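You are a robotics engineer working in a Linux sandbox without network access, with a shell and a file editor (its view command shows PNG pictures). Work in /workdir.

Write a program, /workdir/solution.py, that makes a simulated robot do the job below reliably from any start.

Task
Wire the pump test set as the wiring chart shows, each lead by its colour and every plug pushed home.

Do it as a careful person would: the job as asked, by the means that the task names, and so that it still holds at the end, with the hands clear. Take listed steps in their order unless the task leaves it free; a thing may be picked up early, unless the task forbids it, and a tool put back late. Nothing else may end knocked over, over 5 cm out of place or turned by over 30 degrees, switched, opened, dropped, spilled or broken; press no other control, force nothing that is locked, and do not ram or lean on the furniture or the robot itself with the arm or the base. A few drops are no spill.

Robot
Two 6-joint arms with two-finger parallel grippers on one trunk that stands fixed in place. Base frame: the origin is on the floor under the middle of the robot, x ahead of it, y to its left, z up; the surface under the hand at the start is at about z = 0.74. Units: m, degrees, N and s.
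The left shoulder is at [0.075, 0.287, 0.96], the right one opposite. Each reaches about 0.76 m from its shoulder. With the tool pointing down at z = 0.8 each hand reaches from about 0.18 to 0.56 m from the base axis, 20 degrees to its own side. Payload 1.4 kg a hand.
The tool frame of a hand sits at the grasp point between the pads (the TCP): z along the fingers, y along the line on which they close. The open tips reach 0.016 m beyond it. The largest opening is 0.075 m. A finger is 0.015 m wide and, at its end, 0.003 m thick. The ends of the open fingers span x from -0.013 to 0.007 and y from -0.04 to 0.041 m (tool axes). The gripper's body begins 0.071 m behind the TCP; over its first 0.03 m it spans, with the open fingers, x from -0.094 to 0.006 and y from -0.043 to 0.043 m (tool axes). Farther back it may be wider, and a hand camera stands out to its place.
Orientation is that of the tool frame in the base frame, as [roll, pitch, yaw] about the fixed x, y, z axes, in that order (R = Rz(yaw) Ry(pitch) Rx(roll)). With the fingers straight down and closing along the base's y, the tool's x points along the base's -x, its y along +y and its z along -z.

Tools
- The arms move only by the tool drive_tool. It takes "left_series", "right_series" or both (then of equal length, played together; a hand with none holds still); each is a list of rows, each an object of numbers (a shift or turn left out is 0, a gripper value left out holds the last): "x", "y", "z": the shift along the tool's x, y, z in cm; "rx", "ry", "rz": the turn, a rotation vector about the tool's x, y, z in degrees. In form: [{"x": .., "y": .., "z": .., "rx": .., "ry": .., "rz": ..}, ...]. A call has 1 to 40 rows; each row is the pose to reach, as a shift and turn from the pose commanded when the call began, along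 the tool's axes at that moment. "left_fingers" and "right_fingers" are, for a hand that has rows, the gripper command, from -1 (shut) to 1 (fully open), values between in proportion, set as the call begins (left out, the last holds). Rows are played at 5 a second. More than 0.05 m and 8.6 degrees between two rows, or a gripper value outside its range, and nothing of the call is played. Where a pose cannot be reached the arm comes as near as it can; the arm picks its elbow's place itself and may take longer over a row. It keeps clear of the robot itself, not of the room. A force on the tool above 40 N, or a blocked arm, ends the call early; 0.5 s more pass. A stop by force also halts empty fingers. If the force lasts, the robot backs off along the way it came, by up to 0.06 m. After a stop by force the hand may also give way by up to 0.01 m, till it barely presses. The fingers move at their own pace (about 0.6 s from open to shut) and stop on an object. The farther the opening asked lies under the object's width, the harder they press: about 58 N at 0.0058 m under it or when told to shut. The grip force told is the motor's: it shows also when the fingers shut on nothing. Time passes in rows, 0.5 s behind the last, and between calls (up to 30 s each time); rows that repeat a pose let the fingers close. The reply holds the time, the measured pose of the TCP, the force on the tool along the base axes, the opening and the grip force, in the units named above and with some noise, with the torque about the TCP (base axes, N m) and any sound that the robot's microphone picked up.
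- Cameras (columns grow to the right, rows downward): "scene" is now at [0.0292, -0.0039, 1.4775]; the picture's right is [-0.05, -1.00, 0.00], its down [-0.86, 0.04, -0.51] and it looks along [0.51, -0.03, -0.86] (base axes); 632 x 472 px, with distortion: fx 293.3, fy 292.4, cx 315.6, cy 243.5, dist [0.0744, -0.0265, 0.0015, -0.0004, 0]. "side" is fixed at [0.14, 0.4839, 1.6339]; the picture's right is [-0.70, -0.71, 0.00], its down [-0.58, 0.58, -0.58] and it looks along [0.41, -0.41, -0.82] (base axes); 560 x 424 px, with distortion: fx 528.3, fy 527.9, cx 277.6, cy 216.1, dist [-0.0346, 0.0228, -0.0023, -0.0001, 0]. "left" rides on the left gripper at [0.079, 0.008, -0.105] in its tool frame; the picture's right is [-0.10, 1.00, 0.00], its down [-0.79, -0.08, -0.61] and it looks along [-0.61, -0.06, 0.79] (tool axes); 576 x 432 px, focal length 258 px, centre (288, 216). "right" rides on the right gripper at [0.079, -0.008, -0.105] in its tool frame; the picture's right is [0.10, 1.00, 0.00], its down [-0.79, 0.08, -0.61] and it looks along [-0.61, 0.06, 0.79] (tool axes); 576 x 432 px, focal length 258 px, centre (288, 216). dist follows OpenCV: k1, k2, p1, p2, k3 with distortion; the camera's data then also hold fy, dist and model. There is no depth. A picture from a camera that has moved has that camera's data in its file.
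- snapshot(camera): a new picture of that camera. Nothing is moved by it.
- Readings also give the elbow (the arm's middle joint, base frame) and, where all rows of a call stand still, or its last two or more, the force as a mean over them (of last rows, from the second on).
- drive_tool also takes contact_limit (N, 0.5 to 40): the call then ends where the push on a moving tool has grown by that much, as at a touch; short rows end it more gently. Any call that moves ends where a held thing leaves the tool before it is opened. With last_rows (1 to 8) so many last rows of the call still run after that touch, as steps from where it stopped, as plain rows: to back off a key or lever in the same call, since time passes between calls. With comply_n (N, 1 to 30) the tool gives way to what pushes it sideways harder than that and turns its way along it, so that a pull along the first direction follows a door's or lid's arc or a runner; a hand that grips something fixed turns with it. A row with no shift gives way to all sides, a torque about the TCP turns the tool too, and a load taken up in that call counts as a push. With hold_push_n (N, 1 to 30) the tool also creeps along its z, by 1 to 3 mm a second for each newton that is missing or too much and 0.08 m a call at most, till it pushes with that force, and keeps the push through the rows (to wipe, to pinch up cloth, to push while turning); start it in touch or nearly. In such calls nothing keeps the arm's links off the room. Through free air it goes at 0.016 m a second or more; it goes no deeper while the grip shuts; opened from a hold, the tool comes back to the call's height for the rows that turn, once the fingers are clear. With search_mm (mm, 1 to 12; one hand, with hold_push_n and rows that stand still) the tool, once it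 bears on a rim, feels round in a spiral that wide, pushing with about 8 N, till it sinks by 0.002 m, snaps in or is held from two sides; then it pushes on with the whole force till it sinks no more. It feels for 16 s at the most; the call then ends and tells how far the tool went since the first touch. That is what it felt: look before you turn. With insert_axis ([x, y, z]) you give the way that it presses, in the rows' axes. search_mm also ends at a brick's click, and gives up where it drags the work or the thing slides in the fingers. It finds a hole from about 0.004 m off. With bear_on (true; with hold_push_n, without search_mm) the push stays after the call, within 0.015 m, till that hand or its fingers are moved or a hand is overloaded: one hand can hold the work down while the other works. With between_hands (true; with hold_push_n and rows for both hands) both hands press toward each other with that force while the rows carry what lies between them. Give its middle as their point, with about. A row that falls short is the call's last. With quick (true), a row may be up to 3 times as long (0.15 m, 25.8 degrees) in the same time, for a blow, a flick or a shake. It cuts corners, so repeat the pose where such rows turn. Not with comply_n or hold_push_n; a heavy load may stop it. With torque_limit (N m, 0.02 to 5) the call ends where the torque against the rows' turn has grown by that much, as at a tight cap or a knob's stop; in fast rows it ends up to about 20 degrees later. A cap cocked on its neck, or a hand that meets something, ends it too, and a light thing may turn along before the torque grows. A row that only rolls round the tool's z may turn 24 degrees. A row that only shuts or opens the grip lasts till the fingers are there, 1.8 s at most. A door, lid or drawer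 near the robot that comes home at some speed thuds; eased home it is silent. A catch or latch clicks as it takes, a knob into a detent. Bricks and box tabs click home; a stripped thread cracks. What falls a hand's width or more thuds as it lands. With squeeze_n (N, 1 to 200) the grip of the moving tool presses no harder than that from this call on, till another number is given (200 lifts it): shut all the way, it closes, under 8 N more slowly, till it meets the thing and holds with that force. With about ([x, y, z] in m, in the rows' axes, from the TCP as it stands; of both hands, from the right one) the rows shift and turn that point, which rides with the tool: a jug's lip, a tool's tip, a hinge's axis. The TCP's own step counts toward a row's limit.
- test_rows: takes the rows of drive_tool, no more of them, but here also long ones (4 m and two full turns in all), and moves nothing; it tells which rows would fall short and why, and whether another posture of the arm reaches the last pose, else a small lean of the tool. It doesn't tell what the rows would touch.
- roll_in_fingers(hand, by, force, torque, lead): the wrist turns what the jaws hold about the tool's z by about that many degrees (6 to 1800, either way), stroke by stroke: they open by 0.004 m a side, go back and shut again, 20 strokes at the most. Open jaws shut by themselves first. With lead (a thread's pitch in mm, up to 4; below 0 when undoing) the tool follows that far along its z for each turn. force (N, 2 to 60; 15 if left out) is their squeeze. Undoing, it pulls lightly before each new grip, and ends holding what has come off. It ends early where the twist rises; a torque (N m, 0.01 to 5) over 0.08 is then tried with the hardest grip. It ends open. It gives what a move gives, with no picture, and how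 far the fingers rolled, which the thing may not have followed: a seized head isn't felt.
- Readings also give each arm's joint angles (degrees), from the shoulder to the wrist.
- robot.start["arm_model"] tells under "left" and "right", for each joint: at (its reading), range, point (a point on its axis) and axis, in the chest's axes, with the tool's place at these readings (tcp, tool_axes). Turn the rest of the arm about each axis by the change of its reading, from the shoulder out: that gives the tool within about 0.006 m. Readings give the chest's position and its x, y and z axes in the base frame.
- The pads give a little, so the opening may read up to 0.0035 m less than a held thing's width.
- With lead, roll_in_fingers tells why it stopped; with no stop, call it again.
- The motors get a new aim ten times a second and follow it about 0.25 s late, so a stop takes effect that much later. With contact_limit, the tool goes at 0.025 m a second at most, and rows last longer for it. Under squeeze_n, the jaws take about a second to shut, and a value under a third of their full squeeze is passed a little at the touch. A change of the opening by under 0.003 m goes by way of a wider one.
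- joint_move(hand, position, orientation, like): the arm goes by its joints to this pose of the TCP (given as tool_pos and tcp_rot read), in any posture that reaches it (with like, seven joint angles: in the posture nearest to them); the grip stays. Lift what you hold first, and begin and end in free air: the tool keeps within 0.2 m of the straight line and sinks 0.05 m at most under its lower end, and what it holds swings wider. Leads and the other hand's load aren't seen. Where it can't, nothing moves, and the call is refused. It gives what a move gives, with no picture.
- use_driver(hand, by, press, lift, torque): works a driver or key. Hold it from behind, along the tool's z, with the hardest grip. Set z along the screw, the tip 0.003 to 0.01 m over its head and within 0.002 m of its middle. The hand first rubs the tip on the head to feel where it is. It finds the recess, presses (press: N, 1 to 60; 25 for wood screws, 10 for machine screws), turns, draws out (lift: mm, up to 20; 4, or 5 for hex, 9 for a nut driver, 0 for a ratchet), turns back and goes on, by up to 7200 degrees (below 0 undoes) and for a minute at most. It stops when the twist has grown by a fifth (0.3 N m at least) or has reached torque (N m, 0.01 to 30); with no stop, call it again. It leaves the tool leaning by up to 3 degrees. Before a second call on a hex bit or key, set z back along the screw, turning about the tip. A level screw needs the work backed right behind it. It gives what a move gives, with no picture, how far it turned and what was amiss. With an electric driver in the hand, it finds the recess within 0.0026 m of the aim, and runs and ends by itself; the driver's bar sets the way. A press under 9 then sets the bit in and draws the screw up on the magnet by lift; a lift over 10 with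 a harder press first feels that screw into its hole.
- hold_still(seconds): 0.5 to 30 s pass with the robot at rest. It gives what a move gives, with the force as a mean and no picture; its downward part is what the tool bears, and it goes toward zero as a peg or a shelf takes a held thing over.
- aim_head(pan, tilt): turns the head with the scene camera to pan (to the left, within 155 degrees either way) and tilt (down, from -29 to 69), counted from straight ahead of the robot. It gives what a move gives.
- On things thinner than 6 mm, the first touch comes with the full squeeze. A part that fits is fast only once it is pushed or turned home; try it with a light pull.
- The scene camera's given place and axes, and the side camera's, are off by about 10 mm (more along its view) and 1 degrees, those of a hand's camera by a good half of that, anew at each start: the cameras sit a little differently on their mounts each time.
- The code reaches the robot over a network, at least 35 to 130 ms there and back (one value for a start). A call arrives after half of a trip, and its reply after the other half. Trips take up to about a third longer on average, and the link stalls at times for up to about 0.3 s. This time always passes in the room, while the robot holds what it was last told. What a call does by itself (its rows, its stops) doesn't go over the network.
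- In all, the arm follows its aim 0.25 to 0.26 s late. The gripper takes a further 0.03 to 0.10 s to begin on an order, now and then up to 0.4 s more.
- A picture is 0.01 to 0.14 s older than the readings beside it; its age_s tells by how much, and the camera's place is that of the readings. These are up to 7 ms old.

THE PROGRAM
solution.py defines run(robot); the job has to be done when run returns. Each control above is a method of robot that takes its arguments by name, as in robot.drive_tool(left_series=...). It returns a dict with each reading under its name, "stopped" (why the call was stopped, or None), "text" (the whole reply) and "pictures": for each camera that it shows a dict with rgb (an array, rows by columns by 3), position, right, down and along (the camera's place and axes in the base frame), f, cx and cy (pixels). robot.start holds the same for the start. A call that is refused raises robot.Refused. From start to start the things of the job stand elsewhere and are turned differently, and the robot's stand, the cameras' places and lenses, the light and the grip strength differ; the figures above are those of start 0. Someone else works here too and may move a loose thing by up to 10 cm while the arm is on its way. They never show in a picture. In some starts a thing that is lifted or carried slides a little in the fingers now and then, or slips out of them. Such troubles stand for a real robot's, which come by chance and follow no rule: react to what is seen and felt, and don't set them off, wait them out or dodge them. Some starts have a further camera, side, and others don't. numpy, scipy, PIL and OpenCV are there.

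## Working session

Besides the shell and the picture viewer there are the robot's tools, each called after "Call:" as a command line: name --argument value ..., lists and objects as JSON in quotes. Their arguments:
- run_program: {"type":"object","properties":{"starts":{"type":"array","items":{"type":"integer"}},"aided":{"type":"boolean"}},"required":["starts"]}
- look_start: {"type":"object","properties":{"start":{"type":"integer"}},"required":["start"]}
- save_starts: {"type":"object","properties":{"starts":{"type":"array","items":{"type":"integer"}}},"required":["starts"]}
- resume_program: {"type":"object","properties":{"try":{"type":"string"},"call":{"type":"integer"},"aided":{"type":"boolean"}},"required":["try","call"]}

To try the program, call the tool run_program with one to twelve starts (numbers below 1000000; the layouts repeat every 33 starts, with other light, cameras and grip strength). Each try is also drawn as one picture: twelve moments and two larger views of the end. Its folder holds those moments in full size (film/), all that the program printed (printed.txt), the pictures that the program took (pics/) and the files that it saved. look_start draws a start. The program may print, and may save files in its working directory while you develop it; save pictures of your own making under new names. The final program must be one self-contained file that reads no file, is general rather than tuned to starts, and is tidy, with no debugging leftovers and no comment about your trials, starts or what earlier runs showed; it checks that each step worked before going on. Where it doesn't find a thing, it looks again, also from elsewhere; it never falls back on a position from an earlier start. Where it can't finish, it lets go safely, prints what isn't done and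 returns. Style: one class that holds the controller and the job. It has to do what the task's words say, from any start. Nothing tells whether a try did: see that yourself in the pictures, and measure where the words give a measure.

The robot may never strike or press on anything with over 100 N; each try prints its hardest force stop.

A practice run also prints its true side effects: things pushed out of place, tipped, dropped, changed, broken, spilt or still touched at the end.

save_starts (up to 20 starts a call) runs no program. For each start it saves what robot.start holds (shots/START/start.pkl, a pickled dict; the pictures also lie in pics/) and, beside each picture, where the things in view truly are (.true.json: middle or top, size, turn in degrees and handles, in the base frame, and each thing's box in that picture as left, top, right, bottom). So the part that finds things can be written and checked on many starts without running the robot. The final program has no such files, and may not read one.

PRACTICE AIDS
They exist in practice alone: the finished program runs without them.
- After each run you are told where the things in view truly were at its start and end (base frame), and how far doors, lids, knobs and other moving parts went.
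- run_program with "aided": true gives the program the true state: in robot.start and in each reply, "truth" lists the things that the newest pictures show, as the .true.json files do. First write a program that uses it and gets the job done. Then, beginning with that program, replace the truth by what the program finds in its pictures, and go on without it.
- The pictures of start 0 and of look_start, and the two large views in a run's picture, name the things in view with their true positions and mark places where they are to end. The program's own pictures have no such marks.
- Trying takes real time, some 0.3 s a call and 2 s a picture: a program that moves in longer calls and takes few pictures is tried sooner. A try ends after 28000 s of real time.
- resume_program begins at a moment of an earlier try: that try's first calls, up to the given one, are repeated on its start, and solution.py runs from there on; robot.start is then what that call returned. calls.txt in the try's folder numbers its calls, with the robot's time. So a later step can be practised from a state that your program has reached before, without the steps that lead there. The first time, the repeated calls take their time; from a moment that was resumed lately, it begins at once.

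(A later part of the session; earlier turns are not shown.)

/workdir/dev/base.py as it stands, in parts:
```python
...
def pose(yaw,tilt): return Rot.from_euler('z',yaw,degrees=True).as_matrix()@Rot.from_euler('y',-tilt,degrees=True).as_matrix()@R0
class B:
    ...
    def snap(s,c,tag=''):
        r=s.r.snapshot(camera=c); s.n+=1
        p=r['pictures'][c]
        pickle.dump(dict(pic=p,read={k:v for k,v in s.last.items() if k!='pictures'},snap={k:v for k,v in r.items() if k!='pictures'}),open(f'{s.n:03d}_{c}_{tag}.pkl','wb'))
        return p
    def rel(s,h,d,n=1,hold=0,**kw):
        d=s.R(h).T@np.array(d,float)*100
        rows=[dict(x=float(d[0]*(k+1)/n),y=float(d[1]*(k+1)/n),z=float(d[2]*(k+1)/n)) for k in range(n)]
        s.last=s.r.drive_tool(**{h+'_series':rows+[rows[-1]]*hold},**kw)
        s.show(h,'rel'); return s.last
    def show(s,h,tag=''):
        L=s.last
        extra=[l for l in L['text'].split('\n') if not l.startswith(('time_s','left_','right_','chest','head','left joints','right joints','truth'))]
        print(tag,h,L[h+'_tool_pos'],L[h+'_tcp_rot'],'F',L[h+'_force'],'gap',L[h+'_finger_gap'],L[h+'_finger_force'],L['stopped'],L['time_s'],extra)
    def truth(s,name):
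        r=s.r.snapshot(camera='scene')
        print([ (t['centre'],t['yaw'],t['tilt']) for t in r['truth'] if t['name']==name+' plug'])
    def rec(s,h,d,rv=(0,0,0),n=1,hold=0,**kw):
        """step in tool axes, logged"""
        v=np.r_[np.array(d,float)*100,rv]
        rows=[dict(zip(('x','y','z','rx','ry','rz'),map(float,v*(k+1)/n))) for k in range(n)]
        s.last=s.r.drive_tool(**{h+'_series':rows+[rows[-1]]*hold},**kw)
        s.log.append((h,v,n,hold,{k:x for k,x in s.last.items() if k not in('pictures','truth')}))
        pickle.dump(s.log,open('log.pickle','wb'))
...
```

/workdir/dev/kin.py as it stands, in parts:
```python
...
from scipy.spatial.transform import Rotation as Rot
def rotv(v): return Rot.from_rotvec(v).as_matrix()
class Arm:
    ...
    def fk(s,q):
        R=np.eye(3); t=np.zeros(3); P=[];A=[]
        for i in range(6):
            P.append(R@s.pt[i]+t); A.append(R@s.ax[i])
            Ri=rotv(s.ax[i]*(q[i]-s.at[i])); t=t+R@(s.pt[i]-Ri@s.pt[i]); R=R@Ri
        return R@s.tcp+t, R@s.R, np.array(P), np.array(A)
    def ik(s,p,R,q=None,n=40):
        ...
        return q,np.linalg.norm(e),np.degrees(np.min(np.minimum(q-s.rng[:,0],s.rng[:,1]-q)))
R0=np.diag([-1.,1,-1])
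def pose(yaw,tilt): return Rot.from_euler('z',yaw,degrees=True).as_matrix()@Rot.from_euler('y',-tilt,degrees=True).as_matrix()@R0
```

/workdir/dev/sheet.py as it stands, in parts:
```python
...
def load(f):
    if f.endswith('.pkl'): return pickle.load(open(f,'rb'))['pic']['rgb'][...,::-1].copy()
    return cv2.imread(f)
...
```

```bash
cd /workdir; cat dev/face0.py; cat dev/track0.py; cat dev/sheet.py; ls runs/012_start0 runs/012_start0/*/ | head -80; cat runs/012_start0/printed.txt
```

```text
import sys; sys.path.insert(0,'/workdir/dev')
from util import *
from scipy.ndimage import map_coordinates
def arc(x,y,a,b,t0,t1):
    t=np.radians(np.linspace(t0,t1,16)); return list(zip(x+a*np.cos(t),y+b*np.sin(t)))
def bowl(low,right): return [(2.8,12.95)]+arc(right-3.4,(12.95+low)/2,3.4,(12.95-low)/2,90,-90)+[(2.8,low)]
STEM=[(2.85,-2),(2.85,16)]
GLYPHS={
 'A':(14.8,[[(1.3,-2),(7.4,14.4),(13.5,-2)],[(4,4.7),(11,4.7)]]),
 'C':(14.8,[arc(7.9,7.05,5.6,6.1,30,330)]),
 'E':(13.7,[STEM,[(2.8,12.95),(11.2,12.95)],[(2.8,7.1),(10.6,7.1)],[(2.8,1.15),(11.6,1.15)]]),
 'L':(12.5,[STEM,[(2.8,1.15),(10.7,1.15)]]),
 'M':(17.1,[STEM,[(3.4,15),(8.5,0.2),(13.7,15)],[(14.3,-2),(14.3,16)]]),
 'N':(14.8,[STEM,[(3,14),(11.9,0)],[(12.1,-2),(12.1,16)]]),
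 'O':(15.9,[arc(7.95,7.05,5.65,6.1,0,180),arc(7.95,7.05,5.65,6.1,180,360)]),
 'P':(13.7,[STEM,bowl(6.1,11.5)]),
 'R':(14.8,[STEM,bowl(6.5,12.1),[(8.8,6.3),(13.8,-2)]]),
 'T':(12.5,[[(6.25,-2),(6.25,13)],[(1.5,12.95),(11,12.95)]]),
 'U':(14.8,[[(2.7,16)]+arc(7.4,5.2,4.7,4.2,180,360)+[(12.1,16)]]),
 'V':(13.7,[[(1,16),(6.85,0),(12.7,16)]]),
 'W':(19.3,[[(1.1,16),(5.4,-.4),(9.65,14.4),(13.9,-.4),(18.2,16)]]),
 'Y':(13.7,[[(0.8,16),(6.85,6.2),(12.9,16)],[(6.85,6.2),(6.85,-2)]]),
 '+':(12,[[(2,6.8),(10,6.8)],[(6,2.8),(6,10.8)]]),
 '-':(6.8,[[(2,5.3),(4.8,5.3)]]),
 '_':(12,[[(1,5.6),(11,5.6)]]),
}
BOX={'array':dict(title='ARRAY',w=.0917,us=[-.02,.02],s=1.0),
 'motor':dict(title='MOTOR',w=.129,us=[-.04,0,.04],s=1.0),
 'controller':dict(title='CONTROLLER',w=.2228,us=np.array([-.09,-.05,.01,.05,.09])*.95,s=1.0)}
RES=0.00025
def template(name,labels,UNIT=0.000895,LB=0.0140,TB=0.0338,H=0.051,h=0.039,D=0.0086):
    b=BOX[name]; W=b['w']
    n=(int(round((H+h)/RES)),int(round(W/RES)))
    ink=np.zeros(n,np.uint8)
    def px(P): return np.round(np.c_[(np.array(P)[:,0]+W/2)/RES-.5,(H-np.array(P)[:,1])/RES-.5]*16).astype(np.int32)
    def text(t,u,v):
        x=u-UNIT*sum(GLYPHS[c][0] for c in t)/2; lay=np.zeros(n,np.uint8)
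        for c in t:
            cv2.polylines(lay,[px(np.array(s)*UNIT+[x,v]) for s in GLYPHS[c][1]],False,255,9,cv2.LINE_AA,4); x+=UNIT*GLYPHS[c][0]
        r0,r1=int(round((H-v-14.2*UNIT)/RES)),int(round((H-v+.1*UNIT)/RES))
        ink[r0:r1]=np.maximum(ink[r0:r1],lay[r0:r1])
    text(b['title'],0,TB)
    for u,l in zip(b['us'],labels):
        text(l,u,LB); cv2.circle(ink,px([(u,0)])[0],int(D/RES*16),255,-1,cv2.LINE_AA,4)
    return ink
if __name__=='__main__':
    from sheet import sheet
    sheet([cv2.cvtColor(255-template(n,l),cv2.COLOR_GRAY2BGR) for n,l in (('array',['+','_']),('motor','VWU'),('controller',['P+','P-','U','V','W']))],'/workdir/v/a.png',1)
import sys; sys.path.insert(0,'/workdir/dev')
from util import *
import face0
from face0 import template, RES, BOX
from scipy.ndimage import gaussian_filter
def model(name,labels,H=0.051,h=0.039,**kw):
    ink=template(name,labels,H=H,h=h,**kw); W=BOX[name]['w']
    g=gaussian_filter(ink.astype(np.float32)/255,1.5); gy,gx=np.gradient(g)
    P=[];N=[]
    for c in cv2.findContours((g>0.5).astype(np.uint8),cv2.RETR_LIST,cv2.CHAIN_APPROX_NONE)[0]:
        x,y=c[::5,0].T; n=np.c_[gx[y,x],gy[y,x]]; m=np.linalg.norm(n,axis=1)[:,None]; n/=m
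        q=np.c_[x,y]-n*(g[y,x][:,None]-.5)/m
        P.append(np.c_[(q[:,0]+.5)*RES-W/2,H-(q[:,1]+.5)*RES]); N.append(n*[1,-1])
    P=np.vstack(P);N=np.vstack(N)
    return P,N
def sample(im,uv):
    uv=uv.astype(np.float32); sh=uv.shape[:-1]
    return cv2.remap(im,uv[...,0].reshape(sh[0],-1),uv[...,1].reshape(sh[0],-1),cv2.INTER_CUBIC,borderMode=cv2.BORDER_REPLICATE).reshape(sh+im.shape[2:])
RB=np.array([[0,-1,0],[0,0,1],[-1,0,0.]]).T
def track(p,R,t,P,N,prior=(0.1,0.02),radii=(5,4,3,2,2,1.5,1.5,1.5),mask=None):
    L=np.log(cv2.cvtColor(p['rgb'],cv2.COLOR_RGB2GRAY).astype(np.float32)+5)
    R0,t0=R,t
    for rad in radii:
        X=P@R[:,:2].T; uv=proj(p,X+t)
        tan=proj(p,X+t+1e-4*np.c_[-N[:,1],N[:,0]]@R[:,:2].T)-uv
        n=np.c_[tan[:,1],-tan[:,0]]; n/=np.linalg.norm(n,axis=1)[:,None]
        n*=np.sign(np.sum(n*(proj(p,X+t+1e-4*N@R[:,:2].T)-uv),1))[:,None]
        s=np.arange(-rad-1,rad+1.01,0.25)
        prof=sample(L,uv[:,None]+s[None,:,None]*n[:,None])
        d=prof[:,:-6]-prof[:,6:]; sc=s[3:-3]
        k=np.argmax(d*(1-0.3*(sc/rad)**2),1); i=np.arange(len(k)); 
        ok=(k>0)&(k<len(sc)-1); k=np.clip(k,1,len(sc)-2)
        a,b,c=d[i,k-1],d[i,k],d[i,k+1]
        off=sc[k]+0.25*np.clip(0.5*(a-c)/np.minimum(a-2*b+c,-1e-6),-2,2)
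        ok&=(b>0.08)&(uv[:,0]>3)&(uv[:,0]<572)&(uv[:,1]>3)&(uv[:,1]<428)
        if mask is not None: ok&=sample(mask,uv[:,None])[:,0]<0.5
        J=np.stack([np.sum((proj(p,X+t+1e-5*(np.cross(e,X) if j<3 else e))-uv)*n,1)/1e-5 for j,e in enumerate(np.r_[np.eye(3),np.eye(3)])],1)
        W=np.diag(np.repeat(1/np.array(prior)**2,3)); e0=np.r_[Rot.from_matrix(R0@R.T).as_rotvec(),t0-t]
        dx=np.zeros(6)
        for it in range(4):
            r=off-J@dx; w=ok/(1+(r/(0.3*rad))**2)**2
            A=J.T@(w[:,None]*J)+W
            dx=np.linalg.solve(A,J.T@(w*off)+W@e0)
        R=Rot.from_rotvec(dx[:3]).as_matrix()@R; t=t+dx[3:]
    good=ok&(np.abs(r)<0.8)
    return R,t,dict(frac=good.mean(),rms=np.sqrt(np.mean(r[good]**2)),r=r,good=good,uv=uv,cov=np.linalg.inv(A),n=n)
def coarse(p,R,t,name,labels,span=0.025):
    T=cv2.resize(template(name,labels),None,fx=.25,fy=.25,interpolation=cv2.INTER_AREA).astype(np.float32)[:66]
    W=BOX[name]['w']; m=int(span*1000)
    U,V=np.meshgrid((np.arange(-m,T.shape[1]+m)+.5)*.001-W/2,0.051-(np.arange(-m,T.shape[0]+m)+.5)*.001)
    L=np.log(cv2.cvtColor(p['rgb'],cv2.COLOR_RGB2GRAY).astype(np.float32)+5)
    best=(-1,)
    for dz in np.arange(-.02,.021,.01):
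        I=sample(L,proj(p,t+dz*R[:,2]+U[...,None]*R[:,0]+V[...,None]*R[:,1]))
        I=np.clip(cv2.morphologyEx(I,cv2.MORPH_BLACKHAT,np.ones((21,21))),0,0.4)
        S=cv2.matchTemplate(I,cv2.GaussianBlur(T,(0,0),1),cv2.TM_CCOEFF_NORMED); _,v,_,l=cv2.minMaxLoc(S)
        if v>best[0]: best=(v,t+dz*R[:,2]+(l[0]-m)*.001*R[:,0]-(l[1]-m)*.001*R[:,1])
    return best
import sys, cv2, numpy as np, pickle
def load(f):
    if f.endswith('.pkl'): return pickle.load(open(f,'rb'))['pic']['rgb'][...,::-1].copy()
    return cv2.imread(f)
def sheet(ims,out,n=3,sc=1.0,labels=None):
    ims=[cv2.resize(i,None,fx=sc,fy=sc,interpolation=cv2.INTER_CUBIC if sc>=1 else cv2.INTER_AREA) for i in ims]
    H=max(i.shape[0] for i in ims); W=max(i.shape[1] for i in ims)
    o=np.zeros((H*((len(ims)+n-1)//n),W*min(n,len(ims)),3),np.uint8)
    for k,i in enumerate(ims):
        if labels: cv2.putText(i,str(labels[k]),(3,14),0,0.5,(0,255,0),1)
        o[k//n*H:k//n*H+i.shape[0],k%n*W:k%n*W+i.shape[1]]=i
    cv2.imwrite(out,o)
if __name__=='__main__':
    out,n,sc=sys.argv[1],int(sys.argv[2]),float(sys.argv[3]); fs=sys.argv[4:]
    sheet([load(f) for f in fs],out,n,sc,[f.split('/')[-1] for f in fs])
runs/012_start0:
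001_left_step.pkl
002_left_step.pkl
003_left_step.pkl
004_left_step.pkl
005_left_step.pkl
006_left_step.pkl
calls.txt
film
film.png
pics
printed.txt
solution.py

runs/012_start0/film/:
00_27s.png
01_30s.png
02_32s.png
03_33s.png
04_34s.png
05_35s.png
06_37s.png
07_38s.png
08_39s.png
09_40s.png
10_42s.png
11_42s.png

runs/012_start0/pics/:
052_scene.json
052_scene.png
054_scene.json
054_scene.png
056_scene.json
056_scene.png
057_left.json
057_left.png
059_scene.json
059_scene.png
061_scene.json
061_scene.png
062_left.json
062_left.png
064_scene.json
064_scene.png
066_scene.json
066_scene.png
067_left.json
067_left.png
069_scene.json
069_scene.png
071_scene.json
071_scene.png
072_left.json
072_left.png
074_scene.json
074_scene.png
076_scene.json
076_scene.png
077_left.json
077_left.png
079_scene.json
079_scene.png
081_scene.json
081_scene.png
082_left.json
082_left.png
rel left [0.4728, 0.2852, 0.8035] [-180.0, 36.4, -176.9] F [-2.1, -0.3, -0.7] gap 0.0116 58.0 None 30.9 []
[([0.48, 0.287, 0.79], -89.0, 89), ([0.335, -0.067, 0.746], 2.0, 90)]
rel left [0.4739, 0.2853, 0.8035] [180.0, 36.2, -176.9] F [-2.2, -0.3, -0.3] gap 0.0116 58.1 None 31.9 []
[([0.481, 0.287, 0.79], -89.0, 89), ([0.335, -0.067, 0.746], 3.0, 90)]
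rel left [0.4741, 0.2853, 0.8024] [180.0, 36.0, -176.9] F [-1.9, 1.2, 0.2] gap 0.0116 58.5 None 33.0 []
[([0.481, 0.287, 0.789], -90.0, 89), ([0.335, -0.067, 0.746], 3.0, 90)]
rel left [0.4743, 0.2865, 0.8005] [179.9, 35.4, -177.0] F [-2.8, -1.1, 2.1] gap 0.0116 58.0 None 34.0 []
[([0.481, 0.287, 0.787], -91.0, 88), ([0.335, -0.067, 0.746], 3.0, 90)]
rel left [0.4744, 0.2861, 0.8009] [179.8, 35.2, -177.1] F [-3.7, -0.5, 0.4] gap 0.0116 57.4 None 35.1 []
[([0.481, 0.287, 0.787], -92.0, 88), ([0.335, -0.067, 0.746], 3.0, 90)]
rel left [0.4745, 0.2866, 0.8] [179.7, 34.8, -177.1] F [-4.0, 0.5, 0.5] gap 0.0116 58.3 None 36.1 []
[([0.481, 0.287, 0.786], -93.0, 88), ([0.335, -0.067, 0.746], 3.0, 90)]
rel left [0.4746, 0.2865, 0.7997] [179.7, 34.5, -177.2] F [-3.2, -0.6, 2.1] gap 0.0116 57.6 None 37.1 []
[([0.481, 0.287, 0.786], -94.0, 87), ([0.335, -0.067, 0.746], 3.0, 90)]
rel left [0.4749, 0.2868, 0.7995] [179.6, 34.1, -177.2] F [-3.7, 0.1, 1.4] gap 0.0116 57.7 None 38.1 []
[([0.482, 0.288, 0.785], -95.0, 87), ([0.335, -0.067, 0.746], 3.0, 90)]
rel left [0.4754, 0.2876, 0.7988] [179.7, 33.8, -177.4] F [-4.3, 0.2, 1.7] gap 0.0116 57.8 None 39.2 []
[([0.482, 0.288, 0.785], -96.0, 87), ([0.335, -0.067, 0.746], 3.0, 90)]
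rel left [0.4756, 0.2877, 0.7988] [179.6, 33.4, -177.4] F [-5.2, 0.1, 3.7] gap 0.0116 57.7 None 40.2 []
[([0.482, 0.288, 0.785], -96.0, 86), ([0.335, -0.067, 0.746], 3.0, 90)]
rel left [0.4757, 0.2877, 0.7991] [179.6, 33.0, -177.4] F [-6.5, 0.2, 3.5] gap 0.0116 58.6 None 41.3 []
[([0.482, 0.289, 0.785], -97.0, 86), ([0.335, -0.067, 0.746], 3.0, 90)]
rel left [0.4762, 0.2872, 0.7992] [179.5, 32.4, -177.5] F [-7.7, 0.7, 4.1] gap 0.0116 57.6 None 42.3 []
[([0.482, 0.289, 0.785], -99.0, 85), ([0.335, -0.067, 0.746], 3.0, 90)]
```

```bash
cd /workdir; python3 dev/sheet.py v/a.png 3 1.0 runs/012_start0/00*.pkl; cat runs/012_start0/calls.txt | tail -50
```

```text
24 20.4 s snapshot
25 20.5 s snapshot
26 23.7 s drive_tool
27 23.7 s snapshot
28 23.8 s snapshot
29 23.8 s snapshot
30 24.8 s drive_tool
31 24.8 s snapshot
32 24.9 s snapshot
33 25.7 s drive_tool
34 25.7 s snapshot
35 25.8 s snapshot
36 26.7 s drive_tool
37 26.8 s snapshot
38 26.8 s snapshot
39 27.8 s drive_tool
40 28.8 s drive_tool
41 29.7 s drive_tool
42 29.8 s snapshot
43 29.9 s snapshot
44 30.9 s drive_tool
45 30.9 s snapshot
46 31.9 s drive_tool
47 31.9 s snapshot
48 32.0 s snapshot
49 33.0 s drive_tool
50 33.0 s snapshot
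51 34.0 s drive_tool
52 34.0 s snapshot
53 34.1 s snapshot
54 35.1 s drive_tool
55 35.1 s snapshot
56 36.1 s drive_tool
57 36.1 s snapshot
58 36.1 s snapshot
59 37.1 s drive_tool
60 37.1 s snapshot
61 38.1 s drive_tool
62 38.2 s snapshot
63 38.2 s snapshot
64 39.2 s drive_tool
65 39.2 s snapshot
66 40.2 s drive_tool
67 40.3 s snapshot
68 40.3 s snapshot
69 41.3 s drive_tool
70 41.4 s snapshot
71 42.3 s drive_tool
72 42.4 s snapshot
73 42.4 s snapshot
```

View /workdir/v/a.png

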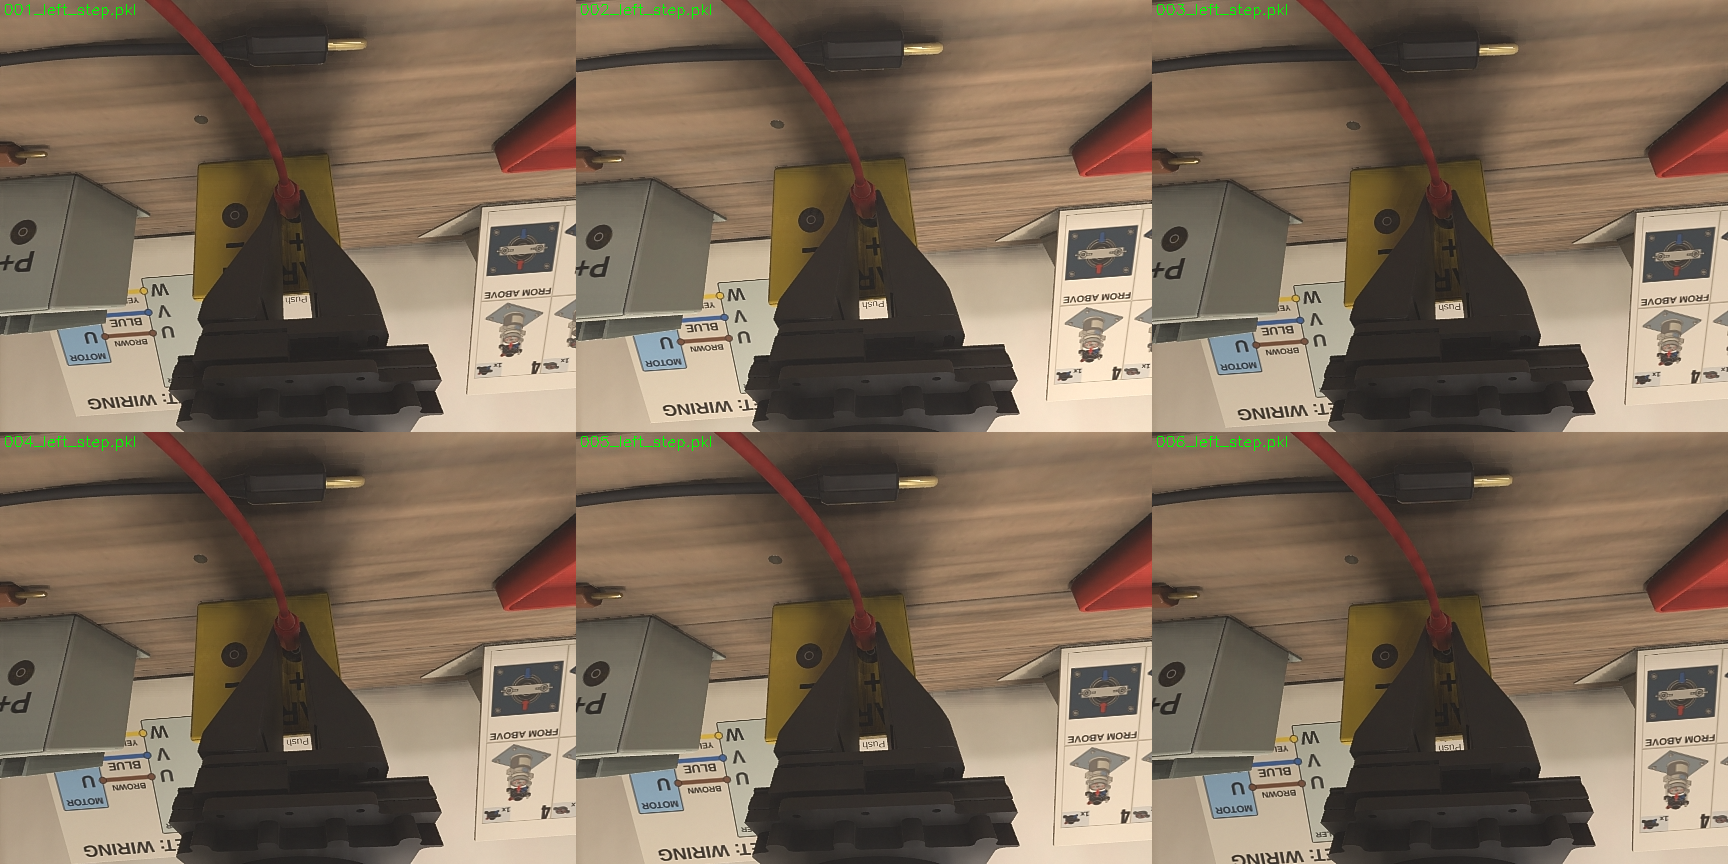

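View /workdir/runs/012_start0/film.png

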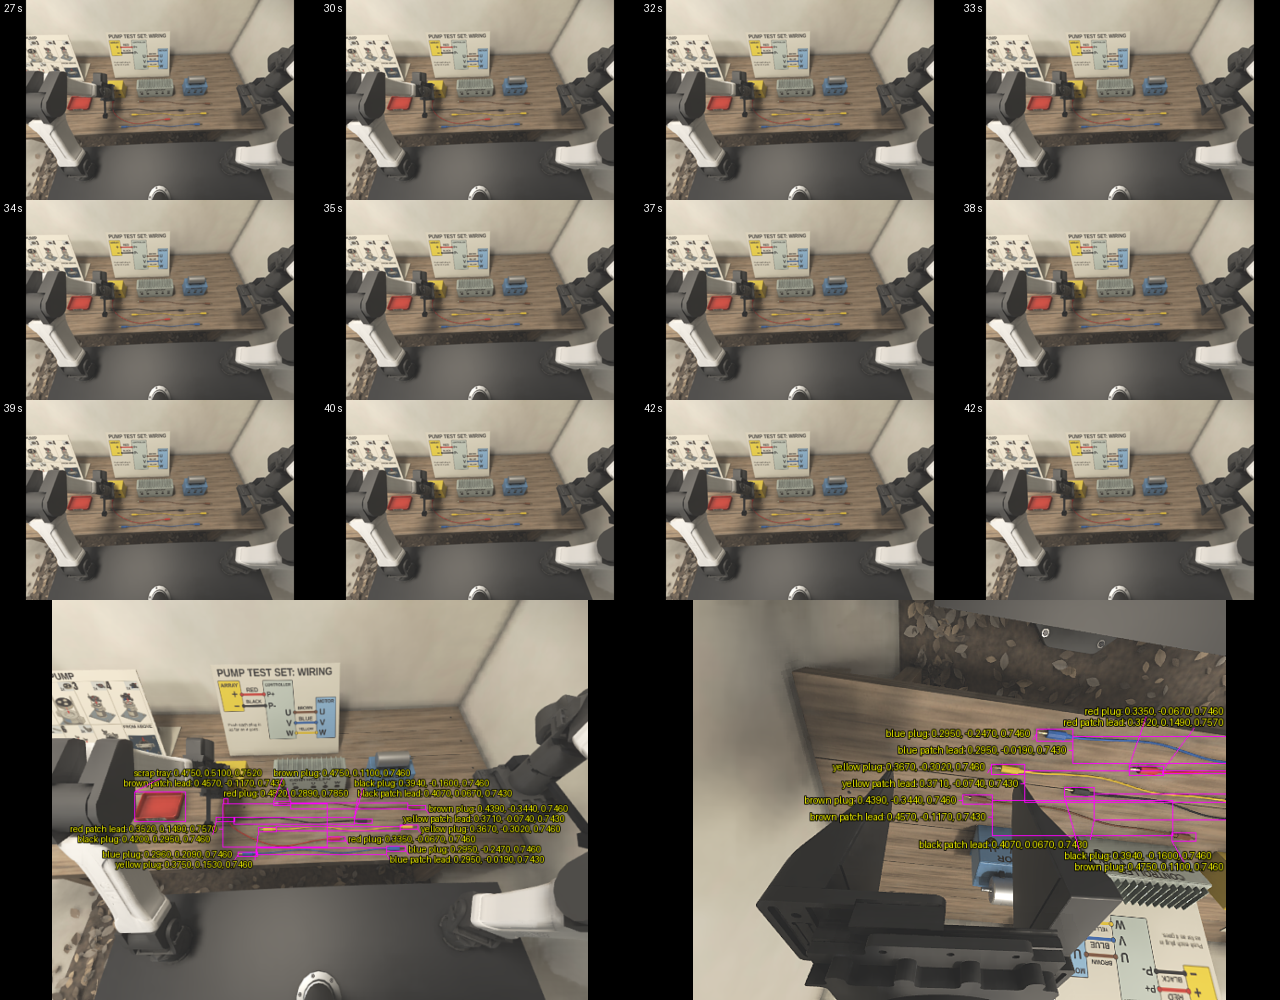

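```bash
cd /workdir; cat > dev/a3.py <<'E'
import sys; sys.path.insert(0,'dev')
from util import *; from kin import *
import glob
st=pickle.load(open('shots/0/start.pkl','rb'))
print(st['arm_model']['left'])
A=Arm(st['arm_model']['left'])
prev=None
for f in sorted(glob.glob('runs/012_start0/00*.pkl')):
    r=pickle.load(open(f,'rb'))['read']
    q=np.radians(np.array(r['left_joint angles'])[[0,1,3,4,5,6]])
    p,R,P,ax=A.fk(q)
    J=np.vstack([np.cross(ax,p-P).T,ax.T])
    tau=J.T@np.r_[r['left_force'],r['left_wrist_torque']]
    print(r['left_joint angles'],p,r['left_tool_pos'],r['left_force'],r['left_wrist_torque'],tau)
print(P,ax,J)
print(r['text'])
E
python3 dev/a3.py; cat runs/011_start0/solution.py | tail -30
```

```text
{'at': [41.43, 12.44, 0.0, 80.13, 87.27, 90.15, 41.25], 'range': [[-148.0, 173.0], [-88.0, 118.0], [0.0, 0.0], [2.0, 175.0], [-88.0, 88.0], [2.0, 178.0], [-118.0, 118.0]], 'point': [[0.06, 0.3, -0.0409], [0.075, 0.2867, 0.0], [0.075, 0.2867, 0.0], [0.1176, 0.2491, 0.2578], [0.3031, 0.0854, 0.3067], [0.3329, 0.0591, 0.2329], [0.3034, 0.0852, 0.1974]], 'axis': [[0.0, 0.0, -1.0], [0.6618, 0.7497, 0.0], [0.0, 0.0, 0.0], [0.6618, 0.7497, 0.0], [0.6618, 0.7497, 0.0], [0.7497, -0.6618, 0.0028], [-0.0039, -0.0001, 1.0]], 'slides': [False, False, False, False, False, False, False], 'tcp': [0.26, 0.0854, 0.0663], 'tool_axes': [[-1.0, 0.0033, -0.0039], [0.0032, 1.0, 0.0001], [0.0039, 0.0001, -1.0]]}
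[3.0, 24.3, 0.0, 124.1, -4.5, 93.6, 4.9] [0.474  0.285  0.8036] [0.4739, 0.2853, 0.8035] [-2.2, -0.3, -0.3] [-0.03, -0.06, 0.03] [ 0.1273  0.3979  0.8902  0.4497 -0.066   0.0519]
[2.7, 25.1, 0.0, 123.2, -3.6, 93.5, 4.7] [0.4747 0.287  0.8009] [0.4743, 0.2865, 0.8005] [-2.8, -1.1, 2.1] [0.02, 0.1, 0.1] [ 0.3926 -0.2915  0.5998  0.4916 -0.1127  0.1078]
[2.8, 25.5, 0.0, 122.4, -2.5, 93.5, 4.6] [0.4748 0.2863 0.8001] [0.4745, 0.2866, 0.8] [-4.0, 0.5, 0.5] [-0.02, -0.06, 0.06] [-0.2127  0.3842  1.3988  0.7832  0.0884  0.0317]
[2.7, 25.9, 0.0, 121.6, -1.5, 93.5, 4.6] [0.4754 0.287  0.7996] [0.4749, 0.2868, 0.7995] [-3.7, 0.1, 1.4] [-0.02, -0.04, 0.03] [-0.0235 -0.0009  1.0393  0.649   0.0108  0.0241]
[2.5, 26.3, 0.0, 120.7, -0.3, 93.2, 4.3] [0.4758 0.2878 0.7992] [0.4756, 0.2877, 0.7988] [-5.2, 0.1, 3.7] [-0.02, -0.12, 0.05] [-0.0282 -0.7493  0.9139  0.6951  0.0296  0.0401]
[2.6, 26.8, 0.0, 119.4, 1.6, 93.2, 4.3] [0.4759 0.2871 0.7989] [0.4762, 0.2872, 0.7992] [-7.7, 0.7, 4.1] [-0.02, -0.15, 0.06] [-0.2516 -0.5303  1.7777  1.2259  0.1244  0.0182]
[[0.06   0.3    0.9191]
 [0.08   0.299  0.96  ]
 [0.1989 0.2936 1.1957]
 [0.3848 0.2852 1.0254]
 [0.4575 0.2819 0.984 ]
 [0.4431 0.2845 0.933 ]] [[ 0.      0.     -1.    ]
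 [ 0.0455  0.999   0.    ]
 [ 0.0455  0.999   0.    ]
 [ 0.0455  0.999   0.    ]
 [ 0.8453 -0.0385  0.5329]
 [-0.5341 -0.0316  0.8448]] [[-0.0129 -0.1609 -0.3963 -0.2263  0.0044  0.0021]
 [-0.4159  0.0073  0.018   0.0103  0.1662 -0.0439]
 [-0.     -0.396  -0.2771 -0.091   0.0051 -0.0003]
 [ 0.      0.0455  0.0455  0.0455  0.8453 -0.5341]
 [ 0.      0.999   0.999   0.999  -0.0385 -0.0316]
 [-1.      0.      0.      0.      0.5329  0.8448]]
time_s: 42.3
left_tool_pos: [0.4762, 0.2872, 0.7992]
left_tcp_rot: [179.5, 32.4, -177.5]
left_force: [-7.7, 0.7, 4.1]
left_wrist_torque: [-0.02, -0.15, 0.06]
left_finger_gap: 0.0116
left_finger_force: 57.6
left_joint angles: [2.6, 26.8, 0.0, 119.4, 1.6, 93.2, 4.3]
left_elbow: [0.1986, 0.2927, 1.1959]
right_tool_pos: [0.2481, -0.3994, 1.0021]
right_tcp_rot: [-179.4, -0.4, 179.9]
right_force: [-0.1, 0.3, -0.6]
right_wrist_torque: [-0.02, -0.01, -0.01]
right_finger_gap: 0.0752
right_finger_force: 0.1
right_joint angles: [-22.8, -4.0, 0.0, 103.6, 80.6, 90.7, -22.7]
right_elbow: [0.0584, -0.3048, 1.2223]
left joints allow a turn about the tool's z of: [120.0, -110.0]
chest position: [-0.0001, -0.0002, 0.9602]
chest axes: [[1.0, 0.0, 0.0002], [0.0, 1.0, 0.0], [-0.0002, 0.0, 1.0]]
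head pan, tilt: [-3.0, 59.2]
        d=s.R(h).T@np.array(d,float)*100
        rows=[dict(x=float(d[0]*(k+1)/n),y=float(d[1]*(k+1)/n),z=float(d[2]*(k+1)/n)) for k in range(n)]
        s.last=s.r.drive_tool(**{h+'_series':rows+[rows[-1]]*hold},**kw)
        s.show(h,'rel'); return s.last
    def show(s,h,tag=''):
        L=s.last
        extra=[l for l in L['text'].split('\n') if not l.startswith(('time_s','left_','right_','chest','head','left joints','right joints','truth'))]
        print(tag,h,L[h+'_tool_pos'],L[h+'_tcp_rot'],'F',L[h+'_force'],'gap',L[h+'_finger_gap'],L[h+'_finger_force'],L['stopped'],L['time_s'],extra)
    def truth(s,name):
        r=s.r.snapshot(camera='scene')
        print([ (t['centre'],t['yaw'],t['tilt']) for t in r['truth'] if t['name']==name+' plug'])
    def rec(s,h,d,rv=(0,0,0),n=1,hold=0,**kw):
        """step in tool axes, logged"""
        v=np.r_[np.array(d,float)*100,rv]
        rows=[dict(zip(('x','y','z','rx','ry','rz'),map(float,v*(k+1)/n))) for k in range(n)]
        s.last=s.r.drive_tool(**{h+'_series':rows+[rows[-1]]*hold},**kw)
        s.log.append((h,v,n,hold,{k:x for k,x in s.last.items() if k not in('pictures','truth')}))
        pickle.dump(s.log,open('log.pickle','wb'))
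    def fine(s,h,p,R,tol=0.0008,n=6):
        for k in range(n):
            e=np.linalg.norm(s.P(h)-p)
            if e<tol: break
            s.last=s.r.drive_tool(**{h+'_series':s.rows(h,p,R,n=2)})
        s.show(h,f'fine{k}')
def run(robot):
    b=B(robot); h='left'
    b.fine(h,np.array([0.469,0.286,0.8005]),pose(3,36)); b.snap(h); b.truth('red')
    ax=b.R(h).T@np.array([1,0.02,0])
    b.last=robot.drive_tool(left_series=[{}]*10,hold_push_n=12,search_mm=5,insert_axis=[float(a) for a in ax]); b.show(h); b.snap(h); b.truth('red')
    b.last=robot.drive_tool(left_series=[{}]*10,hold_push_n=12,insert_axis=[float(a) for a in ax]); b.show(h); b.snap(h); b.truth('red')
```

```bash
cd /workdir; cat >> dev/a3.py <<'E'
fs=sorted(glob.glob('runs/012_start0/00*.pkl'))
def st_(f):
    r=pickle.load(open(f,'rb'))['read']
    q=np.radians(np.array(r['left_joint angles'])[[0,1,3,4,5,6]])
    p,R,P,ax=A.fk(q)
    J=np.vstack([np.cross(ax,p-P).T,ax.T])
    return q,p,R,J.T@np.r_[r['left_force'],r['left_wrist_torque']]
q0,p0,R0_,t0=st_(fs[0])
for k in range(1,6):
    q1,p1,R1,t1=st_(fs[k])
    qc,e,_=A.ik(p0+[0.004*k,0,0],R0_,q0)
    print(np.degrees(q1-qc),t1-t0,(t1-t0)/(q1-qc))
# with the log of run 10: free-air
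log=pickle.load(open('runs/010_start0/log.pickle','rb'))
print(len(log))
E
python3 dev/a3.py | tail -6; cat runs/010_start0/solution.py | tail -22
```

```text
[-0.2659  0.1458  0.1462  0.5149 -0.0799 -0.1722] [ 0.2653 -0.6894 -0.2903  0.0419 -0.0468  0.0559] [ -57.1789 -270.8123 -113.7849    4.6607   33.5256  -18.6062]
[-0.1317 -0.1083  0.3924  1.2298 -0.0598 -0.2444] [-0.3399 -0.0137  0.5087  0.3335  0.1544 -0.0202] [ 147.8563    7.2455   74.2829   15.5367 -147.8968    4.7365]
[-0.2008 -0.3744  0.7003  1.7796 -0.0415 -0.2197] [-0.1508 -0.3988  0.1492  0.1993  0.0768 -0.0278] [  43.0153   61.033    12.2056    6.4158 -105.9038    7.2463]
[-0.3692 -0.6336  0.8828  2.5582 -0.3229 -0.4941] [-0.1554 -1.1472  0.0237  0.2454  0.0956 -0.0118] [ 24.1227 103.7407   1.5402   5.4953 -16.9623   1.3721]
[-0.2382 -0.7938  0.6735  4.0295 -0.3046 -0.469 ] [-0.3789 -0.9282  0.8875  0.7762  0.1903 -0.0337] [ 91.119   67.0002  75.5012  11.0362 -35.8018   4.1204]
96
        s.log.append((h,v,n,hold,{k:x for k,x in s.last.items() if k not in('pictures','truth')}))
        pickle.dump(s.log,open('log.pickle','wb'))
def run(robot):
    b=B(robot); h='left'
    def goto(p,R,n,hold=0,**kw):
        nonlocal cp,cR
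        b.rec(h,cR.T@(np.array(p)-cp),Rot.from_matrix(cR.T@R).as_rotvec(degrees=True),n,hold,**kw); cp,cR=np.array(p),R
    cp,cR=b.P(h),b.R(h)
    R=pose(0,35); p=np.array([0.45,0.27,0.86])
    goto([0.40,0.27,0.92],R,10,left_fingers=-1)
    goto(p,R,4); b.snap(h)
    for ax in (0,2,1):
        for sg in (1,-1,-1,1):
            for k in range(5):
                p=p+np.eye(3)[ax]*0.002*sg
                goto(p,R,1,1)
                if k in (1,4): b.snap(h,str(len(b.log)))
    rng=np.random.default_rng(0)
    for k in range(30):
        goto(p+rng.uniform(-1,1,3)*0.015,R@Rot.from_rotvec(rng.normal(0,1.5,3),degrees=True).as_matrix(),int(rng.integers(2,5)),int(rng.integers(0,2))*2)
        if k%2==0: b.snap(h,str(len(b.log)))
    for k in range(4): b.rec(h,(0,0,0),n=1,hold=9)
```

```bash
cd /workdir; (cat dev/base.py; sed -n '3,24p' dev/kin.py; cat <<'E'
K=np.array([80,80,80,10,10,10.])
def run(robot):
    b=B(robot); h='left'
    st=pickle.load(open('/workdir/shots/0/start.pkl','rb')) if 'arm_model' not in robot.start else robot.start
    A=Arm(st['arm_model'][h])
    def Q(): return np.radians(np.array(b.last[h+'_joint angles'])[[0,1,3,4,5,6]])
    def jac(q,pt):
        p,R,P,ax=A.fk(q); return np.vstack([np.cross(ax,(p+R@pt)-P).T,ax.T])
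    b.last=robot.hold_still(seconds=2); b.show(h)
    q=Q(); qc=q-jac(q,np.zeros(3)).T@np.r_[b.last[h+'_force'],b.last[h+'_wrist_torque']]/K
    tip=pose(0,35).T@np.array([0.036,0,-0.014])
    p,R,_,_=A.fk(q); t0=p+R@tip; Rd=pose(3,37); a=np.array([1,0.04,0]); a/=np.linalg.norm(a)
    for F in list(range(6,26,2))+[24,16,8,0]:
        q=Q(); p,R,_,_=A.fk(q); s=(p+R@tip-t0)@a
        qd,_,_=A.ik(t0+a*s-Rd@tip,Rd,q)
        qn=qd+jac(qd,tip).T@np.r_[F*a,0,0,0]/K
        p0,Ra,_,_=A.fk(qc); p1,Rb,_,_=A.fk(qn); qc=qn
        b.rec(h,Ra.T@(p1-p0),Rot.from_matrix(Ra.T@Rb).as_rotvec(degrees=True),2,2)
        q=Q(); p,R,_,_=A.fk(q)
        print('F',F,'tip',np.round((p+R@tip-t0)*1000,1)); b.show(h); b.truth('red')
        if F%4==0: b.snap(h,str(F))
    b.last=robot.drive_tool(left_series=[{}]*3,left_fingers=-0.3); b.show(h); b.truth('red'); b.snap(h,'open')
    b.rel(h,[-0.01,0,0.05],3); b.truth('red'); b.snap(h,'up')
    b.rel(h,[-0.05,0,0.0],3); b.truth('red'); b.snap(h,'back')
E
) > solution.py
```

```text
(no output)
```

Call:
resume_program --try "runs/012_start0" --call 73 --aided true

```text
start 0: the program crashed; ended at 45 s after 1 calls; force stops 0; side effects: ts red lead a is still touched; picture: runs/013_start0/film.png
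truly, at the start (base frame, m): blue patch lead middle [0.295, -0.019, 0.743]; blue plug middle [0.296, 0.209, 0.746], turned 0.0 degrees; blue plug middle [0.295, -0.247, 0.746], turned 0.0 degrees; red patch lead middle [0.35, 0.039, 0.743]; red plug middle [0.356, 0.267, 0.746], turned -1.0 degrees; red plug middle [0.344, -0.189, 0.746], turned -1.0 degrees; yellow patch lead middle [0.371, -0.074, 0.743]; yellow plug middle [0.375, 0.153, 0.746], turned -1.0 degrees; yellow plug middle [0.367, -0.302, 0.746], turned -1.0 degrees; black patch lead middle [0.407, 0.067, 0.743]; black plug middle [0.42, 0.295, 0.746], turned -3.0 degrees; black plug middle [0.394, -0.16, 0.746], turned -3.0 degrees; brown patch lead middle [0.457, -0.117, 0.743]; brown plug middle [0.475, 0.11, 0.746], turned -4.0 degrees; brown plug middle [0.439, -0.344, 0.746], turned -4.0 degrees
truly, at the end (base frame, m): blue patch lead middle [0.295, -0.019, 0.743]; blue plug middle [0.296, 0.209, 0.746], turned 0.0 degrees; blue plug middle [0.295, -0.247, 0.746], turned 0.0 degrees; red patch lead middle [0.352, 0.149, 0.757]; red plug middle [0.482, 0.289, 0.785], turned -99.0 degrees; red plug middle [0.335, -0.067, 0.746], turned 3.0 degrees; yellow patch lead middle [0.371, -0.074, 0.743]; yellow plug middle [0.375, 0.153, 0.746], turned -1.0 degrees; yellow plug middle [0.367, -0.302, 0.746], turned -1.0 degrees; black patch lead middle [0.407, 0.067, 0.743]; black plug middle [0.42, 0.295, 0.746], turned -3.0 degrees; black plug middle [0.394, -0.16, 0.746], turned -3.0 degrees; brown patch lead middle [0.457, -0.117, 0.743]; brown plug middle [0.475, 0.11, 0.746], turned -4.0 degrees; brown plug middle [0.439, -0.344, 0.746], turned -4.0 degrees; scrap tray middle [0.475, 0.51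, 0.752], turned -90.0 degrees
 left [0.4762, 0.2873, 0.7992] [179.5, 32.4, -177.5] F [-7.6, 0.0, 3.3] gap 0.0117 57.7 None 45.0 []
Traceback (most recent call last):
  File "solution.py", line 85, in run
    qd,_,_=A.ik(t0+a*s-Rd@tip,Rd,q)
    ^^^^^^
TypeError: cannot unpack non-iterable NoneType object
```

```bash
cd /workdir; python3 - <<'E'
s=open('solution.py').read()
k=open('dev/kin.py').read()
i=s.index('def rotv'); j=s.index('K=np.array([80')
s=s[:i]+k[k.index('def rotv'):k.index('R0=np.diag')]+s[j:]
open('solution.py','w').write(s)
E
```

```text
(no output)
```

Call:
resume_program --try "runs/012_start0" --call 73 --aided true

```text
start 0: the program ran to its end; ended at 70 s after 47 calls; force stops 0; side effects: none; picture: runs/014_start0/film.png
truly, at the start (base frame, m): blue patch lead middle [0.295, -0.019, 0.743]; blue plug middle [0.296, 0.209, 0.746], turned 0.0 degrees; blue plug middle [0.295, -0.247, 0.746], turned 0.0 degrees; red patch lead middle [0.35, 0.039, 0.743]; red plug middle [0.356, 0.267, 0.746], turned -1.0 degrees; red plug middle [0.344, -0.189, 0.746], turned -1.0 degrees; yellow patch lead middle [0.371, -0.074, 0.743]; yellow plug middle [0.375, 0.153, 0.746], turned -1.0 degrees; yellow plug middle [0.367, -0.302, 0.746], turned -1.0 degrees; black patch lead middle [0.407, 0.067, 0.743]; black plug middle [0.42, 0.295, 0.746], turned -3.0 degrees; black plug middle [0.394, -0.16, 0.746], turned -3.0 degrees; brown patch lead middle [0.457, -0.117, 0.743]; brown plug middle [0.475, 0.11, 0.746], turned -4.0 degrees; brown plug middle [0.439, -0.344, 0.746], turned -4.0 degrees
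truly, at the end (base frame, m): blue patch lead middle [0.288, -0.019, 0.743]; blue plug middle [0.278, 0.21, 0.746], turned 0.0 degrees; blue plug middle [0.289, -0.247, 0.746], turned 180.0 degrees; red patch lead middle [0.301, 0.144, 0.748]; red plug middle [0.39, 0.317, 0.747], turned -65.0 degrees; red plug middle [0.332, -0.073, 0.746], turned -169.0 degrees; yellow patch lead middle [0.371, -0.074, 0.743]; yellow plug middle [0.375, 0.153, 0.746], turned -1.0 degrees; yellow plug middle [0.367, -0.302, 0.746], turned -1.0 degrees; black patch lead middle [0.398, 0.068, 0.745]; black plug middle [0.409, 0.296, 0.746], turned -5.0 degrees; black plug middle [0.382, -0.161, 0.746], turned 177.0 degrees; brown patch lead middle [0.457, -0.117, 0.743]; brown plug middle [0.475, 0.11, 0.746], turned -4.0 degrees; brown plug middle [0.439, -0.344, 0.746], turned -4.0 degrees; scrap tray middle [0.475, 0.51, 0.752], turned -90.0 degrees
ow 4 (left hand): the arm was blocked (hand on something outside); the commanded pose is now the measured one']
[([0.497, 0.29, 0.785], -88.0, 90), ([0.335, -0.067, 0.746], 4.0, 90)]
F 18 tip [16.3  2.4  4.3]
 left [0.4907, 0.2895, 0.7996] [179.3, 37.2, -177.5] F [-1.9, 0.8, -0.8] gap 0.0116 57.8 None 56.0 ['stops so far: 1']
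[([0.497, 0.29, 0.785], -88.0, 90), ([0.335, -0.067, 0.746], 4.0, 90)]
F 20 tip [16.9  3.3  4.4]
 left [0.4912, 0.29, 0.7997] [179.3, 37.1, -177.6] F [-11.5, -0.2, -0.2] gap 0.0115 57.6 None 57.4 ['stops so far: 1']
[([0.497, 0.29, 0.785], -89.0, 90), ([0.335, -0.067, 0.746], 4.0, 90)]
F 22 tip [17.   3.3  3.9]
 left [0.4919, 0.2898, 0.7999] [179.2, 37.2, -177.7] F [-10.4, 0.2, 2.7] gap 0.0115 57.8 None 58.9 ['stops so far: 1']
[([0.497, 0.29, 0.785], -89.0, 90), ([0.335, -0.067, 0.746], 4.0, 90)]
F 24 tip [17.7  3.3  4.5]
 left [0.4924, 0.29, 0.8001] [179.2, 37.2, -177.7] F [-15.8, 1.2, 2.5] gap 0.0115 57.8 None 60.3 ['stops so far: 1']
[([0.497, 0.29, 0.785], -89.0, 90), ([0.335, -0.067, 0.746], 4.0, 90)]
F 24 tip [17.3  3.6  3.7]
 left [0.4923, 0.2907, 0.8001] [179.2, 37.1, -178.0] F [-17.7, 0.2, 3.7] gap 0.0115 58.0 None 61.8 ['stops so far: 1']
[([0.497, 0.29, 0.785], -90.0, 89), ([0.335, -0.066, 0.746], 4.0, 90)]
F 16 tip [15.1  2.5  3.4]
 left [0.4898, 0.2898, 0.7991] [179.1, 37.0, -178.2] F [0.2, -0.2, -1.2] gap 0.0116 57.8 None 63.2 ['stops so far: 1']
[([0.497, 0.29, 0.785], -89.0, 90), ([0.335, -0.066, 0.746], 4.0, 90)]
F 8 tip [11.7  0.7  1.4]
 left [0.486, 0.2875, 0.7971] [179.7, 36.9, -177.5] F [11.8, 0.7, -2.8] gap 0.0116 57.7 None 64.7 ['stops so far: 1']
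[([0.497, 0.29, 0.785], -87.0, 90), ([0.335, -0.066, 0.746], 4.0, 90)]
F 0 tip [-95.4   3.8 -35.6]
 left [0.3858, 0.2907, 0.772] [178.0, 17.5, -178.5] F [-1.0, 0.8, 7.6] gap 0.0116 58.0 None 66.1 ['heard: pop', 'stops so far: 1']
[([0.392, 0.293, 0.76], -125.0, 73), ([0.336, -0.072, 0.746], 6.0, 90)]
 left [0.3591, 0.292, 0.7582] [177.6, 11.4, -178.6] F [0.1, -0.1, 0.5] gap 0.0263 0.0 None 67.4 ['stops so far: 1']
[([0.39, 0.308, 0.748], -72.0, 95), ([0.332, -0.073, 0.746], -169.0, 90)]
rel left [0.3439, 0.2916, 0.8053] [177.6, 10.1, -178.6] F [2.0, 0.8, -1.7] gap 0.0264 0.1 None 68.7 ['stops so far: 1']
[([0.389, 0.317, 0.747], -65.0, 90), ([0.332, -0.073, 0.746], -169.0, 90)]
rel left [0.2957, 0.2926, 0.8073] [177.7, 9.9, -178.6] F [2.8, 0.9, -0.6] gap 0.0264 0.2 None 70.1 ['stops so far: 1']
[([0.39, 0.317, 0.747], -65.0, 90), ([0.332, -0.073, 0.746], -169.0, 90)]
```

```bash
cd /workdir; head -24 runs/014_start0/printed.txt; python3 dev/sheet.py v/a.png 3 1.0 runs/014_start0/00[1-6]*.pkl
```

```text
 left [0.4762, 0.2875, 0.7995] [179.5, 32.4, -177.5] F [-7.5, -0.2, 4.4] gap 0.0116 57.8 None 45.0 []
F 6 tip [0.8 0.3 1.7]
 left [0.4758, 0.2878, 0.7981] [-179.8, 36.4, -176.9] F [-4.6, -0.4, 1.8] gap 0.0116 58.3 None 46.4 []
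[([0.482, 0.289, 0.784], -90.0, 89), ([0.335, -0.067, 0.746], 3.0, 90)]
F 8 tip [1.5 1.  2.3]
 left [0.4767, 0.2876, 0.7981] [-179.9, 37.0, -176.9] F [-6.2, 1.3, 2.5] gap 0.0116 58.1 None 47.8 []
[([0.482, 0.289, 0.784], -89.0, 89), ([0.335, -0.067, 0.746], 3.0, 90)]
F 10 tip [7.6 1.1 5.2]
 left [0.4819, 0.288, 0.8] [-179.9, 38.3, -176.8] F [-5.5, 0.0, -1.8] gap 0.0116 57.8 None 49.5 []
[([0.488, 0.29, 0.785], -86.0, 91), ([0.335, -0.067, 0.746], 3.0, 90)]
F 12 tip [12.9  1.6  5. ]
 left [0.4877, 0.2878, 0.8002] [180.0, 38.4, -176.9] F [-12.2, 1.2, 1.3] gap 0.0116 57.9 None 50.9 []
[([0.493, 0.29, 0.785], -86.0, 91), ([0.335, -0.067, 0.746], 4.0, 90)]
F 14 tip [15.4  1.5  5.6]
 left [0.4898, 0.2886, 0.8008] [179.7, 37.8, -177.1] F [-14.6, 0.4, 1.1] gap 0.0116 58.3 None 52.4 []
[([0.494, 0.29, 0.785], -88.0, 90), ([0.335, -0.067, 0.746], 4.0, 90)]
F 16 tip [15.5  2.5  3.3]
 left [0.4898, 0.2893, 0.799] [179.3, 36.9, -177.5] F [0.6, -0.9, -0.6] gap 0.0116 58.0 stopped in row 4 (left hand): the arm was blocked (hand on something outside); the commanded pose is now the measured one 54.5 ['heard: snap', 'stops so far: 1', 'stopped in row 4 (left hand): the arm was blocked (hand on something outside); the commanded pose is now the measured one']
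[([0.497, 0.29, 0.785], -88.0, 90), ([0.335, -0.067, 0.746], 4.0, 90)]
F 18 tip [16.3  2.4  4.3]
 left [0.4907, 0.2895, 0.7996] [179.3, 37.2, -177.5] F [-1.9, 0.8, -0.8] gap 0.0116 57.8 None 56.0 ['stops so far: 1']
[([0.497, 0.29, 0.785], -88.0, 90), ([0.335, -0.067, 0.746], 4.0, 90)]
F 20 tip [16.9  3.3  4.4]
 left [0.4912, 0.29, 0.7997] [179.3, 37.1, -177.6] F [-11.5, -0.2, -0.2] gap 0.0115 57.6 None 57.4 ['stops so far: 1']
```

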